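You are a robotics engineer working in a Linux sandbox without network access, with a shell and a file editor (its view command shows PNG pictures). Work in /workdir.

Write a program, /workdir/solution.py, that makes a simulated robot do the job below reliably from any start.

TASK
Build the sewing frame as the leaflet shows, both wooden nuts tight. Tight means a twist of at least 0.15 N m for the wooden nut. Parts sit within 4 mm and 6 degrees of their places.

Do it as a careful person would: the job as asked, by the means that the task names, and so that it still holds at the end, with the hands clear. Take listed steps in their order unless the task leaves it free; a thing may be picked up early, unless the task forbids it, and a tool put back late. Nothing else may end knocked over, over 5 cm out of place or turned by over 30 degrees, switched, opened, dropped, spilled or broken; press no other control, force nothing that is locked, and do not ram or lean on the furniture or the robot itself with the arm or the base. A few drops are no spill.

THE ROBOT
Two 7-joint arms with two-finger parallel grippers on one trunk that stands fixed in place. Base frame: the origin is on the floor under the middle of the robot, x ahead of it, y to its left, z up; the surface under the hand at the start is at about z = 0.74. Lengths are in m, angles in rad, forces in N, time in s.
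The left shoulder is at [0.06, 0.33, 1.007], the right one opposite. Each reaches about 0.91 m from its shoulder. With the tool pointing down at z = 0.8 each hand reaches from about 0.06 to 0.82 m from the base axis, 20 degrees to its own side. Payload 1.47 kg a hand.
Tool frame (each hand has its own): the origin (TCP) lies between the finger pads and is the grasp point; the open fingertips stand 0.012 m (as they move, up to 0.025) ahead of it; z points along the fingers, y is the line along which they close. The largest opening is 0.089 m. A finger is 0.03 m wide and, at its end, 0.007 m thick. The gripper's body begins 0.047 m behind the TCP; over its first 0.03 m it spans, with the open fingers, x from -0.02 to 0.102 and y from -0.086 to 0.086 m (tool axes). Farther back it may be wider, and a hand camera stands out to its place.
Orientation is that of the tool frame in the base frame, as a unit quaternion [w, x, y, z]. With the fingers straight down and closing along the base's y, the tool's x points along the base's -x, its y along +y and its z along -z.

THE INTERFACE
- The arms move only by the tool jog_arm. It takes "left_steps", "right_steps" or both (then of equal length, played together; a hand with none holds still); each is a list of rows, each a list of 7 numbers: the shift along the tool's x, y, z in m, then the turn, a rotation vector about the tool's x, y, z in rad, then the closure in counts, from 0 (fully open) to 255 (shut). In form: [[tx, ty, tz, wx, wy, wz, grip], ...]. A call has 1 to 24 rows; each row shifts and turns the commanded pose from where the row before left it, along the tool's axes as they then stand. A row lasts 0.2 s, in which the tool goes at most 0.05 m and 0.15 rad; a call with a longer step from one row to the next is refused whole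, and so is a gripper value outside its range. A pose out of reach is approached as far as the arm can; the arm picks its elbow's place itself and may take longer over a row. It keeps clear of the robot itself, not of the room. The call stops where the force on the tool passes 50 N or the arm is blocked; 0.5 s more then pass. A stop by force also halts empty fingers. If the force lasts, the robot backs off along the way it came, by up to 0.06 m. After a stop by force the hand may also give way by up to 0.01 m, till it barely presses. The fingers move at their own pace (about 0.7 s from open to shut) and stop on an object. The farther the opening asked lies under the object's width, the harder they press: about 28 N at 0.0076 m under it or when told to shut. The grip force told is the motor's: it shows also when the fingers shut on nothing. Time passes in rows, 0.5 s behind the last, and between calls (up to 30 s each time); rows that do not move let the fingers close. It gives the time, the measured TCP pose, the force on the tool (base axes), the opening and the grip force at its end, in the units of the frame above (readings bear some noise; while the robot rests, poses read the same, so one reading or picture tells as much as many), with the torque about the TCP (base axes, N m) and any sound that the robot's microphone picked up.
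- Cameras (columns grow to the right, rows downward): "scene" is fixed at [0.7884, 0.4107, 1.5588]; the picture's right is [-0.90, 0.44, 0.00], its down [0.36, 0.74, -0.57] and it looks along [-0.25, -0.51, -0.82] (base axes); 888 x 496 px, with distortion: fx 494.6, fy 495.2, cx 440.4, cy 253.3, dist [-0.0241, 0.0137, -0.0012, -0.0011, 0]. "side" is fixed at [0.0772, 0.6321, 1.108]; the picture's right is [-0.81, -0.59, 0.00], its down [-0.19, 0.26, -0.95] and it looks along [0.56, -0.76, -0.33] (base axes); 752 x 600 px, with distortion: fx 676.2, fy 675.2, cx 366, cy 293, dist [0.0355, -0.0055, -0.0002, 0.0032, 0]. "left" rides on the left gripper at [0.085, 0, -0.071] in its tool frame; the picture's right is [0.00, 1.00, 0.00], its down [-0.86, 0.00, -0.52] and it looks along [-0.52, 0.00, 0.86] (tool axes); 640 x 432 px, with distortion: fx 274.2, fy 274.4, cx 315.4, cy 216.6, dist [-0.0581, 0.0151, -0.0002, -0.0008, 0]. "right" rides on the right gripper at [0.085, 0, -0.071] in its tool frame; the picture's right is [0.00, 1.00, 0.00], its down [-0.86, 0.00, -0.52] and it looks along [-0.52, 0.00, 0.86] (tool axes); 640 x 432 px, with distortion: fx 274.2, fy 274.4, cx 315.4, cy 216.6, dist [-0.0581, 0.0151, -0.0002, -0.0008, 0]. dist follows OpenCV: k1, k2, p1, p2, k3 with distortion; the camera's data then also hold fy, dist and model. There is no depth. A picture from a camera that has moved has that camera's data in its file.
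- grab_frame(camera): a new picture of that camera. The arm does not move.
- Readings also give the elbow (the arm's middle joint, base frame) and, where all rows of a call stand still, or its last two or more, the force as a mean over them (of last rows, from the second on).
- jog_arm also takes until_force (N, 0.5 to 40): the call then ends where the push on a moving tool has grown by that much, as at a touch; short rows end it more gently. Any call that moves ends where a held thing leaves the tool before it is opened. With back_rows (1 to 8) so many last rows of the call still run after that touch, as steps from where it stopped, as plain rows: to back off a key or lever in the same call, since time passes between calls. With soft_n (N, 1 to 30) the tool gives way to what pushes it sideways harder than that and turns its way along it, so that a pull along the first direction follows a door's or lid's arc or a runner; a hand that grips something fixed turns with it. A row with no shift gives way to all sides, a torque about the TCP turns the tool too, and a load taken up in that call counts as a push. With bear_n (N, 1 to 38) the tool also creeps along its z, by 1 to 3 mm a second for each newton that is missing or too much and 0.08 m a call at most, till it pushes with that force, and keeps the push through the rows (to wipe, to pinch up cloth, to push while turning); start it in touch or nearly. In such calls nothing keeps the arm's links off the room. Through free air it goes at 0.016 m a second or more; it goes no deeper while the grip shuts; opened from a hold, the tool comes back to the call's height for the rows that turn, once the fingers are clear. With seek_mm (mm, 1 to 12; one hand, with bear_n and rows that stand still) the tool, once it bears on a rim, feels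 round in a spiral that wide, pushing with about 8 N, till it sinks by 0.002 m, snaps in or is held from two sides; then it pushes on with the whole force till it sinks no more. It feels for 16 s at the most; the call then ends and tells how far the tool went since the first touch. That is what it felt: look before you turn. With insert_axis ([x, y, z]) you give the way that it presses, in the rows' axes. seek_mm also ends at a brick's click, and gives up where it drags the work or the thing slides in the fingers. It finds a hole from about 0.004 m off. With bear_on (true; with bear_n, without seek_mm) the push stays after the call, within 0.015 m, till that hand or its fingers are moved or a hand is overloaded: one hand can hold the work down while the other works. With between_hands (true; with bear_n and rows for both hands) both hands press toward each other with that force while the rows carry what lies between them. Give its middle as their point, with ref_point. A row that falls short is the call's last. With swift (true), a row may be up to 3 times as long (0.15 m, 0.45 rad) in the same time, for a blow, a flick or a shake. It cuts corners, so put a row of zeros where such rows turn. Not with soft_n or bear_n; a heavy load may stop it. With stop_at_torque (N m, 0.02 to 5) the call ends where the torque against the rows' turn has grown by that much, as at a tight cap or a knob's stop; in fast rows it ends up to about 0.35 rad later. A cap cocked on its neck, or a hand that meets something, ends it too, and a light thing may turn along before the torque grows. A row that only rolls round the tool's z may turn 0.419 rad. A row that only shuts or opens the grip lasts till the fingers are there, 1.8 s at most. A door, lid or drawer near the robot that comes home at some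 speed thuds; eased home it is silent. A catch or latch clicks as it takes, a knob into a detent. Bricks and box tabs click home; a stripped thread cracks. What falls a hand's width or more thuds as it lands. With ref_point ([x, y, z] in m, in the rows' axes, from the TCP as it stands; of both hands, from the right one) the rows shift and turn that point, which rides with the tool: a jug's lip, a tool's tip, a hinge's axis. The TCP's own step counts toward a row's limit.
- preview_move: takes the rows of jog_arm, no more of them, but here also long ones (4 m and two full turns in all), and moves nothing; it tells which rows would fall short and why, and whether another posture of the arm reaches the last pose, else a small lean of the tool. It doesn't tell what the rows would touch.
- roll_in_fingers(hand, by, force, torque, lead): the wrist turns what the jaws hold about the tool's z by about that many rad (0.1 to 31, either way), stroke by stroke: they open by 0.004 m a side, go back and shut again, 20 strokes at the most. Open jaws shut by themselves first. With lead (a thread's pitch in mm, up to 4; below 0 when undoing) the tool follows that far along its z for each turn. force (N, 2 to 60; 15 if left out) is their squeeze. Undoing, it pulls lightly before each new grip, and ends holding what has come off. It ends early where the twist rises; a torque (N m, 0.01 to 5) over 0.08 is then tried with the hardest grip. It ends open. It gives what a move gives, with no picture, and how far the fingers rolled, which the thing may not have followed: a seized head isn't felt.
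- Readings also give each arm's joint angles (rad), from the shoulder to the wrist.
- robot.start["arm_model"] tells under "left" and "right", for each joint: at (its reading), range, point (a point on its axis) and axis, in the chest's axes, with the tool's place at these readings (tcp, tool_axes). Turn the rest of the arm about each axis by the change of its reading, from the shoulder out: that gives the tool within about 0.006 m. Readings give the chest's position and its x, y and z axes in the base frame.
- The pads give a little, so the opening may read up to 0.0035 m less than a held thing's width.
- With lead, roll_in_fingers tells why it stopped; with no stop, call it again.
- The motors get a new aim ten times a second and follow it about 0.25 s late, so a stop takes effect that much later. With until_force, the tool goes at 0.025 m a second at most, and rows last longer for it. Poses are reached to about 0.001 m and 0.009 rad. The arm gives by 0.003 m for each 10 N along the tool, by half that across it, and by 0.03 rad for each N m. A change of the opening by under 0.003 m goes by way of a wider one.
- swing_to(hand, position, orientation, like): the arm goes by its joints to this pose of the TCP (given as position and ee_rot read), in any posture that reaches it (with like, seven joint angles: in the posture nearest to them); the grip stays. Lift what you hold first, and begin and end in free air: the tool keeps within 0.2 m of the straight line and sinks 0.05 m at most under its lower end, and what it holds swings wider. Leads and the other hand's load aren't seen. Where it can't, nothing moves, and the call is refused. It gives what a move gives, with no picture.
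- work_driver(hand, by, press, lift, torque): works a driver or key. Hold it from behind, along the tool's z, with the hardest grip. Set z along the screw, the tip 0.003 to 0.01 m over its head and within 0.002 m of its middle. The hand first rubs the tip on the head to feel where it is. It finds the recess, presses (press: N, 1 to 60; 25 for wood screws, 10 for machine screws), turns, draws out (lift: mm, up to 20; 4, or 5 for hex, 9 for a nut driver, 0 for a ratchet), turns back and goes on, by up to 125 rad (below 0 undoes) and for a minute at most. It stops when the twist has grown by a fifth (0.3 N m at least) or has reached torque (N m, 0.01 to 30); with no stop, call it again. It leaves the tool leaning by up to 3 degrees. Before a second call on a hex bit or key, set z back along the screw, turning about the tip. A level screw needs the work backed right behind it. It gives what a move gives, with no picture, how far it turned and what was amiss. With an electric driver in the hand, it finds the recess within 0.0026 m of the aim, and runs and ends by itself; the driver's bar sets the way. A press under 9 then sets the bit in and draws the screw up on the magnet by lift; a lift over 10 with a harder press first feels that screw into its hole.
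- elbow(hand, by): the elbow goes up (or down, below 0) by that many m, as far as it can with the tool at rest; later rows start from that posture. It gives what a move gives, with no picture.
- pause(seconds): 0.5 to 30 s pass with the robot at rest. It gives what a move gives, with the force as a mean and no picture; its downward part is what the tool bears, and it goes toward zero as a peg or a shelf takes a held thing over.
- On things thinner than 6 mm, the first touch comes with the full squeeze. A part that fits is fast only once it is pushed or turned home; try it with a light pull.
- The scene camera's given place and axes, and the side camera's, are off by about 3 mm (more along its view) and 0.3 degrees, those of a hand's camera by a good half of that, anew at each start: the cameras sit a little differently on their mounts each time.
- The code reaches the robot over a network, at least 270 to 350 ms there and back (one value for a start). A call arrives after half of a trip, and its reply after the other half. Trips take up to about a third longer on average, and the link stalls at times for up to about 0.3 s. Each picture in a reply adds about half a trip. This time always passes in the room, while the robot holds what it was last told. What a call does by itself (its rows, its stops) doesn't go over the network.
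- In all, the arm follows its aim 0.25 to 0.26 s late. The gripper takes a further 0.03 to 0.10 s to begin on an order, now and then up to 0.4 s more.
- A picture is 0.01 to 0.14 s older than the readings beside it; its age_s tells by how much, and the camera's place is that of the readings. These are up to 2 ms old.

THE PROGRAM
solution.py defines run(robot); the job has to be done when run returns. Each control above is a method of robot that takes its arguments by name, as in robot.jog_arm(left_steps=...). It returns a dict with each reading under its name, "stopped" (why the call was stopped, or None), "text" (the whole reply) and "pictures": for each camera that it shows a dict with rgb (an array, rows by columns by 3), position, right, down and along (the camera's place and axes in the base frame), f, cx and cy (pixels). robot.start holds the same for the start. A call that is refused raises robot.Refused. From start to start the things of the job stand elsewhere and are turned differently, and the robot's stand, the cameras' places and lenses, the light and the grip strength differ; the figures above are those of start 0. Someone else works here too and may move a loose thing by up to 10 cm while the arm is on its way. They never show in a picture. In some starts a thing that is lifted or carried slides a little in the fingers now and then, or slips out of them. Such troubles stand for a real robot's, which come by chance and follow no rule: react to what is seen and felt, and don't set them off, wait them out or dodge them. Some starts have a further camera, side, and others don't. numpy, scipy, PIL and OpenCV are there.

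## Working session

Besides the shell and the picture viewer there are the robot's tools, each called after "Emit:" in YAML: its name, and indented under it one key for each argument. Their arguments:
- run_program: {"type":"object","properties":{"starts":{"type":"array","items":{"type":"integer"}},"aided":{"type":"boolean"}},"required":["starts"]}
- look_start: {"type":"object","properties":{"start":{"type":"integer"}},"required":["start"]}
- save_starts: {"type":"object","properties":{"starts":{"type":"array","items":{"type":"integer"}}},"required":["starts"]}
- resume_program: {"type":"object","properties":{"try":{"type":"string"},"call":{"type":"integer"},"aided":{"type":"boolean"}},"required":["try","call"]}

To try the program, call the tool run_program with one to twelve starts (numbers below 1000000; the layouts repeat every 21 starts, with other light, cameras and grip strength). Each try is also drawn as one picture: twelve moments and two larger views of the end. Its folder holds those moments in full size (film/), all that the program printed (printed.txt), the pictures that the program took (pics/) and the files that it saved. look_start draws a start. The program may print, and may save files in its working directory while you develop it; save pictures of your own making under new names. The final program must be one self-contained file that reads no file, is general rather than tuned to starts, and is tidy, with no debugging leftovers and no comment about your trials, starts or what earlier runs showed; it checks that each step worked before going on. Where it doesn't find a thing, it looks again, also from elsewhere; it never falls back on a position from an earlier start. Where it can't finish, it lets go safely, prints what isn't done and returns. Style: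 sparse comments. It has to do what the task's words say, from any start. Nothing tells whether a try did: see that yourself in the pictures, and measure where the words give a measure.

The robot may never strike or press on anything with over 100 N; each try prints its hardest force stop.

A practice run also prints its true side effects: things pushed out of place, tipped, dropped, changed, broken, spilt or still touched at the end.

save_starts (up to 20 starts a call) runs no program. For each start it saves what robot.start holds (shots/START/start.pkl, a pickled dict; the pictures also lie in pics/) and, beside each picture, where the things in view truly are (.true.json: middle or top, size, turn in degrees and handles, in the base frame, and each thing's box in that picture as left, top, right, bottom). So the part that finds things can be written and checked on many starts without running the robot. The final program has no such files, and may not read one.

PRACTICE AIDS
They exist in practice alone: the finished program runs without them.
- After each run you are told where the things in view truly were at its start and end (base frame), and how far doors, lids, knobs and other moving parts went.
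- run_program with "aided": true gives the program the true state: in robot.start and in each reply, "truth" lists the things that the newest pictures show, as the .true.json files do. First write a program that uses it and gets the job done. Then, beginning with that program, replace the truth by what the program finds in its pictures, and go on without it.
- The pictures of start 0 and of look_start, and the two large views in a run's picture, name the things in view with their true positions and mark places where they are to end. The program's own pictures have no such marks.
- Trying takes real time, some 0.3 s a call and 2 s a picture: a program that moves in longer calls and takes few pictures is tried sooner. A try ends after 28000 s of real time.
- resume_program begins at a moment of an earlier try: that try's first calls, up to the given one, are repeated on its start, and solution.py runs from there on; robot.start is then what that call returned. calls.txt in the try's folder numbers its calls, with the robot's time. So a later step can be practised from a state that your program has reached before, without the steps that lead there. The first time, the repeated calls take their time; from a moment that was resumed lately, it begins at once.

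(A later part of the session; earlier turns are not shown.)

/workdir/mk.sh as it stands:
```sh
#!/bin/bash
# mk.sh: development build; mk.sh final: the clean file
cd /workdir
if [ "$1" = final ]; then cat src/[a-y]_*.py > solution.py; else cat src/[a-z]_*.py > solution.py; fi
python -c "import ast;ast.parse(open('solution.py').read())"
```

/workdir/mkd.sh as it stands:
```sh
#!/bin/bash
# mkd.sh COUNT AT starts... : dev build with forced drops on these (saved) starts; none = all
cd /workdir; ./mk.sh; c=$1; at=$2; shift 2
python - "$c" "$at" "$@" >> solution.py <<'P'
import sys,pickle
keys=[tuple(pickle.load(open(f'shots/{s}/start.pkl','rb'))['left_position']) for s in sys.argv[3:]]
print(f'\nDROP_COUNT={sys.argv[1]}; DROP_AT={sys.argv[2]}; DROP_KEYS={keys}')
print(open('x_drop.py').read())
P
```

```bash
cd /workdir; cat src/h_build.py
```

```text
# ---------------------------------------------------------------- the job

class Job(Bench):
    PATIENCE = 10
    TORQUE = 0.28
    THREAD, SPIN = 0.010, 4 * np.pi

    def options(self, part, grips, skip=(), later=()):
        """Each hand with its usable grips and its obstacles, among them parts that will stand there later."""
        grips, extra = list(grips), [block_of(p) for p in later]
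        rooms = [(hand, self.blocks(hand, part, *skip, alone=True) + extra) for hand in self.hands]
        return [(hand, usable(hand, part, grips, blocks, self.setbacks), blocks) for hand, blocks in rooms]

    def ease(self, part, skip=(), later=()):
        """What the best grip on a part costs; 50 if there is none."""
        return min(grips[0].cost if grips else 50 for _, grips, _ in self.options(part, first_grips(part), skip, later))

    def plans(self, part, seats, skip=(), later=()):
        options = self.options(part, fitting_grips(part, RECIPES[part.kind].lean), skip, later)
        return [cheapest(plan_move(hand, part, grips, likes(part.kind, seat), blocks) for hand, grips, blocks in options)
                for seat in seats]

    def choose(self, kind):
        """The next part and seat: the easiest, but of the uprights the harder one, while there is room."""
        loose, seats = self.loose(kind), self.seats(kind)
        for part, number in itertools.product(loose, seats):
            if self.started(part, seats[number]):
                return part, number
        costs = np.array([[plan.cost if plan else 15 for plan in self.plans(part, seats.values())] for part in loose])
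        rows, columns = optimize.linear_sum_assignment(costs)
        k = np.argsort(costs[rows, columns])[-1 if kind == "upright" else 0]
        return loose[rows[k]], list(seats)[columns[k]]

    def free_spots(self, part, up):
        """Poses on the bare table, amid the places where things stood, the roomiest first."""
        low, high = self.ground.min(0), self.ground.max(0)
        points = np.mgrid[low[0]:high[0]:0.02, low[1]:high[1]:0.02].reshape(2, -1).T
        points = points[self.inland(points) > 0.01]
        rest = inverse(level_frame(part, up))
        rest[2, 3] -= carry(rest, part.shape.corners)[:, 2].min()
        yaws = [0] if lean_of(rest) < 0.1 and part.kind in ROUND else AROUND[::3]
        spots = [level(*p, TABLE, yaw_of(self.one("bed").T) + yaw) @ rest for p in points for yaw in yaws]
        balls = np.array([part_balls(part, T) for T in spots])
        room = clearance(balls[..., :3], balls[0, :, 3], [block_of(p) for p in self.parts if p is not part]).min(1)
        chosen = []
        for k in np.argsort(-room)[:(room > 0.008).sum()]:
            if len(chosen) < 10 + 2 * len(yaws) and all(np.linalg.norm(spots[k] - T) > 0.06 for T in chosen):
                chosen.append(spots[k])
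        return chosen

    def free(self, part, seat=None, later=()):
        """Moves a part, or what hems it in, so that it can be gripped better. False if nothing can be done."""
        if self.relay(part, seat, later):
            return True
        near = [p for kind in RECIPES for p in self.loose(kind) if p is not part and p.distance(part.middle) < 0.1]
        near.sort(key=lambda p: p.distance(part.middle))
        cost = self.ease(part)
        hindering = [p for p in near if p.distance(part.middle) < 0.025 or self.ease(part, [p]) < cost - 2]
        return (any(self.relay(p, None, later) for p in hindering) or self.drag(part, hindering)
                or any(self.relay(p, None, later) for p in near if p not in hindering))

    def relay(self, part, seat, later):
        """Sets a part down where it can be taken with a better grip. False if there is no way to."""
        if seat is None:
            seat = min(self.seats(part.kind).values(), key=lambda T: np.linalg.norm(T[:3, 3] - part.middle))
        options, routes = self.options(part, first_grips(part)), []
        for spot in self.free_spots(part, part.T[2, :3]):
            goals = spot[None] if part.lying else likes(part.kind, spot)
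            first = cheapest(plan_move(hand, part, grips, goals, blocks) for hand, grips, blocks in options)
            there = Part(part.kind, spot)
            if first and np.linalg.norm(there.middle - part.middle) > 0.06:
                second = (self.plans(there, [seat], [part], later)[0]
                          or self.plan_hand_over(there, seat, lifting_grips, [part])[1])
                routes += [(first.cost + second.cost, first)] if second else []
        if routes:
            plan = min(routes, key=lambda route: route[0])[1]
            self.take(plan)
            self.set_down(plan.hand, plan.seat)
        return bool(routes)

    def ways_out(self, part):
        """For each direction, the room that a part can slide to without leaving what it lies on, and that shift."""
        shape, others = part.shape, [p for p in self.parts if p is not part]
        inner = shape.size / 2 - 2 * MM
        points = carry(part.T, np.clip(shape.edges[:, :3], shape.middle - inner, shape.middle + inner))
        foot = np.r_[part.middle[:2], points[:, 2].min() - 0.01]
        under = next((p for p in others if p.distance(foot) < 0), None)
        depth = (lambda at: -under.distance(at)) if under else self.inland
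        others = [p for p in others if p is not under]
        for yaw in yaw_of(self.one("bed").T) + AROUND:
            shifts = np.arange(0, 0.16, 0.005)[:, None] * rotation(Z * yaw)[:, 0]
            room = np.array([p.distance(points[::2] + shifts[:, None]).min(1) for p in others])
            clear = (room > np.minimum(room[:, :1] - 0.5 * MM, 0)).all(0)
            borne = depth(foot + shifts) > min(depth(foot), 0.008) - MM
            free = np.logical_and.accumulate(clear & borne)
            if free[4]:
                k = (np.minimum(room.min(0), 0.06) - 0.1 * np.linalg.norm(shifts, axis=1))[4:free.sum()].argmax() + 4
                yield room[:, k].min(), shifts[k]

    def drags(self, part, target):
        """Ways to slide a part so that the target can be gripped: cost, part, hand, its pose on the part, shift."""
        stances = []
        for hand in self.hands:
            poses, blocks = pressing_poses(hand.arm, part), self.blocks(hand, part, alone=True)
            costs = stance_cost(hand.arm, poses, 0, blocks) + 12 * (1 + poses[:, 2, 2])
            easiest = np.argsort(costs)[:40]
            stances.append((hand, poses[easiest], costs[easiest], blocks))
        for room, shift in sorted(self.ways_out(part), key=lambda way: -way[0])[:10]:
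            there = Part(part.kind, shifted(part.T, shift))
            after = self.ease(there, [part]) if part is target else self.ease(target, [part], [there])
            after = min(after, 30) + 8 * np.exp(-room / 0.02) + self.setbacks * CHANCE.random()
            for hand, poses, costs, blocks in stances:
                along = np.max([stance_cost(hand.arm, pose(shift * t) @ poses, 0, blocks) for t in (0.3, 0.65, 1)], 0)
                total = costs + along
                if total.min() < 100:
                    yield after + total.min() / 2, part, hand, poses[total.argmin()], shift

    def drag(self, target, hindering):
        """Slides a hemmed-in part or a neighbour, with the shut fingertips pressed on it. False if there is no way to."""
        flat = [p for p in [target] + hindering if p.kind in LONG or p.kind == "key" and p.lying]
        ways = [way for part in flat for way in self.drags(part, target)]
        if ways:
            _, part, hand, T, shift = min(ways, key=lambda way: way[0])
            hand.want_gap(0)
            self.travel(hand, shifted(T, Z * 0.035))
            hand.slide(0.045, shift)
            part.T, self.setbacks = shifted(part.T, shift), self.setbacks + 1
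            if self.study(part) < LIKELY:
                self.lose(part)
        return bool(ways)

    def clear_ahead(self):
        """Fetches a small part that would be out of reach behind the standing frame. False if none was moved."""
        frame = [Part(kind, seat) for kind in ("upright", "crossbar") for seat in self.seats(kind).values()]
        gone = self.loose("upright") + self.loose("crossbar")
        for part in self.loose("nut") + self.loose("peg"):
            if self.clearings > 0 and self.ease(part, gone, frame) > 16:
                self.clearings -= 1
                if self.free(part, None, frame):
                    return True
        return False

    def plan_hand_over(self, part, seat, lifts=first_grips, skip=()):
        """For a part on its side: plans for the hand that lifts it and for the hand that fits it."""
        best = None, None
        if part.lying:
            seated = Part(part.kind, seat)
            finals = list(fitting_grips(seated, RECIPES[part.kind].lean))
            options = self.options(part, lifts(part), skip)
            for (giver, grips, _), (taker, _, blocks) in zip(options, options[::-1]):
                pairs = ((grip, partners(grip, finals)) for grip in grips)
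                for grip, second in itertools.islice((pair for pair in pairs if pair[1]), 6):
                    plan = plan_move(taker, seated, second, likes(part.kind, seat), blocks)
                    if plan and plan is cheapest([best[1], plan]):
                        best = Plan(grip.cost, giver, part, grip, None), plan._replace(part=part)
        return best

    def meeting(self, giver, grip):
        """A pose of the giver's load, low over the table, at which the other hand can come in with that grip."""
        part, taker, tool = giver.load, self.other(giver), inverse(giver.held)
        up, across = -unit(tool[:3, 2] + grip.T[:3, 2]), unit(grip.T[:3, 2] - tool[:3, 2])
        middle = inverse(pose(grip.T[:3, 3], np.c_[np.cross(across, up), across, up]))
        centre = self.one("bed").middle
        places = itertools.product(centre[0] + np.array([-0.14, -0.07, 0]), centre[1] + np.array([-0.05, 0.05, 0.15]),
                                   (0.87, 0.94, 1.01), np.arange(-1.2, 1.3, 0.4) + np.pi * (giver.side < 0), (-0.3, 0, 0.3))
        poses = np.array([level(*place) @ pose(axes=rotation(X * roll)) @ middle for *place, roll in places])
        costs, balls = 12 * poses[:, 2, 3] + CHANCE.random(len(poses)) * self.setbacks, hand_balls(grip.width + SPARE)
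        for hand, T, body in ((giver, tool, giver.balls()), (taker, grip.T, balls), (taker, backed(grip.T), balls)):
            strain, room = hand.arm.judge(poses @ T, body, self.blocks(hand, part, alone=True))
            costs += strain + 100 * (room.min(1) < 0.015) + 4 * np.exp(-np.maximum(room.min(1), 0) / 0.02)
        for k in np.argsort(costs)[:(costs < 100).sum()]:
            links = giver.arm.blocks(giver.arm.joints((poses[k] @ tool)[None])[0][0], poses[k] @ tool, giver.gap)[:-2]
            if taker.arm.judge(np.array([poses[k] @ grip.T, poses[k] @ backed(grip.T)]), balls, links)[1].min() > 0.03:
                return poses[k]
        raise Trouble("the hands can't meet")

    def hand_over(self, giver, plan):
        taker, part, grip = plan.hand, plan.part, plan.grip
        self.travel(giver, self.meeting(giver, grip) @ inverse(giver.held))
        taker.want_gap(grip.width + SPARE)
        self.travel(taker, backed(part.T @ grip.T))
        x, y, z = giver.T[:3, :3].T
        slides = [moves([(z, slide), (x, slide)], [(y, turn)]) for slide, turn in ((0.004, 0.06), (SLIDE, 0.3))]
        views = [giver.picture(), taker.picture()]
        self.refit(part, views, [np.vstack([slide, moves([(y, 1.5 * MM)])]) for slide in slides], carry(giver.T, giver.PADS))
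        giver.held = inverse(giver.T) @ part.T
        taker.glide(backed(part.T @ grip.T, 0.035))
        try:
            if not taker.glide(part.T @ grip.T, pace=0.003, until_force=4):
                raise Trouble("the hands didn't meet well")
            taker.grasp(part, grip)
        finally:
            empty = giver if taker.load else taker
            empty.release()
            empty.glide(backed(empty.aim))

    def reach(self, plan):
        """Puts the open fingers around a part."""
        hand, part, grip = plan.hand, plan.part, plan.grip
        hand.want_gap(grip.width + grip.spare)
        self.travel(hand, shifted(part.T @ grip.T, Z * RISE))
        self.straighten(hand, 0.03)
        spins = part.kind in ("peg", "upright") and not part.lying
        if not self.track(part, [hand.picture()], on_table(0.006, 0 if spins else 0.08), widen=(1, 2)):
            self.lose(part)
        hand.glide(shifted(part.T @ grip.T, Z * 0.035))
        if hand.lower(0.035 + MM * part.lying, 5, 0.003):
            if hand.T[2, 3] > (part.T @ grip.T)[2, 3] + 2.5 * MM:
                raise Trouble(f"something is in the way of the {part.kind}")
            hand.rise(MM)

    def take(self, plan):
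        hand, part = plan.hand, plan.part
        self.reach(plan)
        hand.grasp(part, plan.grip)
        if part.kind in LONG and self.setbacks < 3 and self.comb(part, [hand.picture()]):
            hand.release()
            raise Trouble(f"the {part.kind} was moved")
        hand.rise(RISE)

    def side_view(self, hand, base, own):
        """The other hand's picture of a load, shifted to agree with what is known of the base."""
        other, part = self.other(hand), hand.load
        view = self.look([other], carry(part.T, Z * 0.005), 0.22, 0.5, [own], part) if other.parked else other.picture()
        if view and base:
            twin, covers = Part(base.kind, base.T), [c for c in self.covers() if c is not base]
            if fit(twin, [view], covers, moves([(axis, 2.5 * MM) for axis in view.T[:3, :2].T])) > CONFIRMED:
                view.given = base.T @ inverse(twin.T) @ view.given
        return view

    def sight(self, hand, base, helped):
        """Measures the base, and how the load sits in the fingers. One camera alone can't tell a slide."""
        part, views = hand.load, [hand.picture()]
        if base and not self.track(base, views, on_table(0.004, 0.02), widen=(1, 3)):
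            raise Trouble(f"the {base.kind} isn't where it was")
        if helped:
            views += filter(None, [self.side_view(hand, base, views[0])])
        y = hand.T[:3, 1]
        x = unit(np.cross(y, Z))
        freedoms = [moves([(y, 2 * MM)])]
        if len(views) > 1:
            rest = moves([(y, 1.5 * MM)], [(x, 0.015)])
            freedoms = [np.vstack([moves([(Z, down), (x, along)], [(y, turn)]), rest])
                        for down, along, turn in ((0.003, 0.002, 0.03), (SLIDE, 0.007, 0.06), (0.02, 0.012, 0.2))]
        self.refit(part, views, freedoms, carry(hand.T, hand.PADS))
        if base and part.kind == "upright" and len(views) > 1:
            self.turn_tenon(part, views[1:])
        before, hand.held = hand.held, inverse(hand.T) @ part.T
        if np.linalg.norm(hand.held[:3, 2] - before[:3, 2]) > 0.3:
            raise Trouble(f"the {part.kind} sits askew in the fingers")
        return views

    def set_down(self, hand, spot):
        part = hand.load
        self.travel(hand, shifted(spot @ inverse(hand.held), Z * 0.034))
        self.sight(hand, None, True)
        hand.glide(shifted(spot @ inverse(hand.held), Z * 0.02))
        hand.lower(0.04, 3)
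        hand.release()
        part.T = pose(np.r_[part.T[:2, 3], spot[2, 3]], spot[:3, :3])
        hand.rise(RISE)

    def put(self, plan):
        """Carries the load into its seat and returns that seat as last measured."""
        hand, part, recipe = plan.hand, plan.part, RECIPES[plan.part.kind]
        base, depth = self.one(recipe.base), recipe.depth * MM
        place = inverse(base.T) @ plan.seat
        self.travel(hand, shifted(plan.seat @ inverse(hand.held), Z * (depth + 0.034)))
        for attempt in range(5):
            views = self.sight(hand, base, part.kind == "upright" or attempt > 0)
            seat = min((base.T @ place @ level(0, 0, 0, a) for a in recipe.turns),
                       key=lambda T: abs(yaw_of(inverse(T) @ part.T)))
            if part.kind == "nut":
                stud = Part("stud", seat)
                fit(stud, views, [part, base], moves([(view.T[:3, 0], MM) for view in views]))
                seat = stud.T
            if self.insert(hand, seat, 0.6 * MM * attempt):
                return seat
            self.sight(hand, None, True)
            if carry(part.T, part.shape.solids[-1 if part.kind == "key" else 0][0])[:, 2].max() < seat[2, 3] + depth - 4 * MM:
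                return seat
            hand.rise(seat[2, 3] + depth + 0.034 - part.T[2, 3])
        raise Trouble(f"the {part.kind} won't go in")

    def insert(self, hand, seat, spread):
        """Lowers the load, in a few tries around the seat. True if it went all the way down."""
        part = hand.load
        rim = seat[2, 3] + RECIPES[part.kind].depth * MM
        floor = seat[2, 3] + self.THREAD * (part.kind == "nut")
        hand.glide(shifted(seat @ inverse(hand.held), Z * (rim - seat[2, 3] + 0.022)))
        if hand.lower(0.019, 5, 0.003):
            hand.rise(0.003)
        for k in range(3):
            miss = seat[:3, 3] + k * (spread + 0.3 * MM) * rotation(Z * CHANCE.uniform(0, 7))[:, 0] - part.T[:3, 3]
            if np.linalg.norm(miss[:2]) > 0.8 * MM:
                hand.glide(shifted(hand.aim, 0.8 * miss * [1, 1, 0]))
            touched = hand.lower(part.T[2, 3] - floor + 0.008, 5)
            if part.T[2, 3] > floor + 3 * MM:
                hand.press()
                if floor + 3 * MM < part.T[2, 3] < rim - 2 * MM:
                    touched = hand.lower(part.T[2, 3] - floor + 0.008, 5)
            if part.T[2, 3] < floor + 3 * MM:
                return touched
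            if part.T[2, 3] < rim - 4 * MM:
                break
            hand.rise(0.003)
        return False

    def screw(self, plan, number):
        """Runs a nut down its stud, from between the fingers, and tightens it."""
        hand, nut = plan.hand, plan.part
        stance = level(0, 0, 0, -yaw_of(plan.grip.T)) @ plan.grip.T
        stance[2, 3], hand.load = hand.T[2, 3] - nut.T[2, 3], None
        seat = self.seats("nut")[number][:3, 3]
        foot = seat + (nut.T[:3, 3] - seat) * [0.5, 0.5, 0]
        for _ in range(7):
            height = max(nut.T[2, 3] - foot[2], MM)
            hand.glide(level(*foot + Z * height, yaw_of(hand.aim)) @ stance)
            turn = hand.roll if stance[2, 2] < -0.995 else functools.partial(hand.crank, foot, height)
            if not turn(self.SPIN, self.TORQUE):
                nut.T = pose(foot + Z * (height - self.SPIN / (2 * np.pi) * PITCH))
            elif self.nut_height(nut, number, hand.picture()) < 2.5 * MM:
                return
            else:
                turn(-4, self.TORQUE)
        raise Trouble("a nut won't tighten")

    def nut_height(self, nut, number, view):
        """How far a nut on its stud stands above the crossbar."""
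        self.track(self.one("crossbar"), [view], on_table(0.004, 0.02), widen=(1,))
        seat, covers, trials = self.seats("nut")[number], [c for c in self.parts if c is not nut], []
        across = view.T[:3, 0]
        freedom = np.vstack([moves([(Z, 0.007), (across, 0.003)], [(Z, 0.14)]), moves([(np.cross(across, Z), MM)])])
        for turn in AROUND[:3]:
            trials.append(Part("nut", seat @ level(0, 0, 0.004, turn)))
            fit(trials[-1], [view], covers, freedom)
            trials[-1].merit = likeness(trials[-1], [view], covers)[0]
        best = max(trials, key=lambda trial: trial.merit)
        if best.merit < LIKELY:
            self.lose(nut)
        nut.T = best.T
        return nut.T[2, 3] - seat[2, 3]

    def fit_next(self, kind):
        self.search(kind)
        if not self.loose(kind):
            raise Trouble(f"no loose {kind} was found")
        if kind in ("upright", "crossbar") and self.clear_ahead():
            return
        part, number = self.choose(kind)
        seat = self.seats(kind)[number]
        doubtful = self.setbacks or lean_of(part.T) > 0.03 or self.started(part, seat)
        if doubtful and self.study(part) < LIKELY:
            self.lose(part)
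        if kind != "nut" and self.home(part, seat):
            part.seat, self.setbacks = number, 0
            return
        if kind == "upright" and not part.lying:
            self.check_tenon(part)
        lift, plan = self.plan_hand_over(part, seat)
        plan = plan or self.plans(part, [seat])[0]
        if plan is None:
            if not self.free(part, seat):
                raise Trouble(f"no hand can take the {kind}")
            return
        if kind == "nut" and self.started(part, seat) and part.T[2, 3] < seat[2, 3] + self.THREAD + 3 * MM:
            self.reach(plan)
        else:
            self.take(lift or plan)
            if lift:
                self.hand_over(lift.hand, plan)
            seat = self.put(plan)
        if kind == "nut":
            self.screw(plan, number)
        else:
            plan.hand.release()
            part.T = seat
        plan.hand.rise(RISE)
        if not self.inspect(part, [hand.picture() for hand in self.hands if not hand.parked]):
            raise Trouble(f"the {kind} doesn't look seated")
        part.seat, self.setbacks = number, 0

    @staticmethod
    def home(part, seat):
        away = part.middle - carry(seat, part.shape.middle)
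        return np.linalg.norm(away[:2]) < 3.5 * MM and abs(away[2]) < 2.5 * MM and lean_of(part.T) < 0.09

    @staticmethod
    def started(part, seat):
        """Whether a part is in this seat, or part of the way in."""
        away = part.T[:3, 3] - seat[:3, 3]
        return np.linalg.norm(away[:2]) < 0.006 and abs(away[2]) < RECIPES[part.kind].depth * MM + 0.005

    def drop_spots(self, hand):
        """Free spots for the load as it is held, the easiest first."""
        part = hand.load
        spots = self.free_spots(part, -hand.held[2, :3])
        spots = np.reshape([likes(part.kind, T) if lean_of(T) < 0.1 else [T] for T in spots], (-1, 4, 4))
        if not len(spots):
            return spots
        costs = stance_cost(hand.arm, spots @ inverse(hand.held), hand.gap + SPARE, self.blocks(hand, part))
        return spots[np.argsort(costs)[:(costs < 100).sum()]]

    def let_go(self, hand):
        """Frees a hand after trouble and lifts it clear."""
        part = hand.load
        if part and hand.gap > hand.width - 3 * MM:
            hand.rise(0.04)
            for spot in self.drop_spots(hand)[:4]:
                try:
                    return self.set_down(hand, spot)
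                except Trouble:
                    if hand.gap < hand.width - 3 * MM:
                        break
            else:
                hand.lower(0.25, 4, 0.005)
        if part:
            self.parts.remove(part)
        if hand.closure == 255:
            hand.release()
        if hand.T[2, 3] < 0.98:
            hand.rise(RISE)

    def recover(self):
        for hand in sorted(self.hands, key=lambda hand: hand.load is not None):
            try:
                self.let_go(hand)
                self.park(hand)
            except MISHAPS:
                hand.load = None

    def build(self):
        stale = False
        for _ in range(70):
            try:
                if not self.surveyed:
                    self.survey()
                elif not self.next_kind():
                    self.resurvey(("strip", "key", "nut", "peg"))
                elif stale:
                    self.resurvey([self.next_kind()])
                stale = False
                if not self.next_kind():
                    return
                self.fit_next(self.next_kind())
            except MISHAPS as trouble:
                print(f"Trouble: {trouble}.")
                self.setbacks, stale = self.setbacks + 1, True
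                self.recover()
                if self.setbacks > self.PATIENCE:
                    return

    def finish(self):
        for hand in self.hands:
            try:
                self.park(hand)
            except Trouble:
                print(f"The {hand.name} hand stays where it is.")
        left = [f"{self.unfitted(kind)} x {kind}" for kind in RECIPES if self.unfitted(kind)]
        print("Not fitted: " + ", ".join(left) if left else "The sewing frame is built.")


def run(robot):
    job = Job(robot)
    job.build()
    job.finish()
```

```bash
cd /workdir; cat x_drop.py; cat lg.sh; diff -r src src_027 | grep -c '^[<>]'; ./mkd.sh 2 None; tail -30 solution.py | head -5
```

```text
# forced drops
_D={'takes':0,'plan':None,'arm':False,'rng':None}
_take=Job.take
def _take2(self,plan):
    if _D['rng'] is None:
        _D['rng']=np.random.default_rng(int(1e5*np.abs(self.hands[0].first_view.given).sum()))
        _D['plan']=set(_D['rng'].choice(12,DROP_COUNT,replace=False).tolist()) if DROP_AT is None else set(DROP_AT)
        if DROP_KEYS and not any(np.abs(np.subtract(k,self.hands[0].robot.start['left_position'])).max()<3e-4 for k in DROP_KEYS): _D['plan']=set()
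        _p('DROPS',_D['plan'])
    _take(self,plan)
    n=sum(1 for p in self.parts if p.seat)
    if n in _D['plan']: _D['plan'].remove(n); _D['arm']=True
Job.take=_take2
_follow=Hand.follow
def _follow2(self,poses,**o):
    if _D['arm'] and self.load:
        _D['arm']=False; part=self.load; k=int(_D['rng'].uniform(0,0.9)**1.5*len(poses)); self.load=None
        self.want_gap(self.gap+0.012); wide=self.closure; self.closure=255
        if k>20: _follow(self,poses[:k-20]); poses=poses[k-20:]; k=20
        rows=[]
        for i,T in enumerate(poses[:k+2]):
            step,self.aim=inverse(self.aim)@T,T
            rows.append([*step[:3,3].tolist(),*rotvec(step[:3,:3]).tolist(),255 if i<k else wide])
        self.send('jog_arm',**{self.name+'_steps':rows}); self.closure=255; _follow(self,[self.aim]); self.load=part
        _p('DROP',part.kind,_mm((self.T@self.held)[:3,3]))
        raise Trouble(f'the {part.kind} was dropped on purpose')
    return _follow(self,poses,**o)
Hand.follow=_follow2
#!/bin/bash
# compact log: drop plain travel rows
grep -v "^    mount\|^    =" runs/$1*/log.txt | grep -v "^  #[0-9]* t[0-9]* jog_ . n[0-9]*  \[[^|]*q7 [-0-9.]* *$" | grep -v "^  #[0-9]* t[0-9]* swin [^|]*q7 [-0-9.]* *$" | sed "s/true-belief/e/; s/q3 [-0-9.]* q7 [-0-9.]*//; s/the force on the tool changed by as much as was asked.*/touch/; s/{'until_force'://; s/jog_ //; s/stopped in row//; s/(left hand)//; s/(right hand)//; s/ M\[[^]]*\]//; s/stops so far: [0-9]* *|*//" | grep -v "^> let_go  $\|^< let_go  $\|^> inspect\|^> leave\|^< leave\|^> insert" | cut -c1-${2:-200}
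103

# forced drops
_D={'takes':0,'plan':None,'arm':False,'rng':None}
_take=Job.take
def _take2(self,plan):
```

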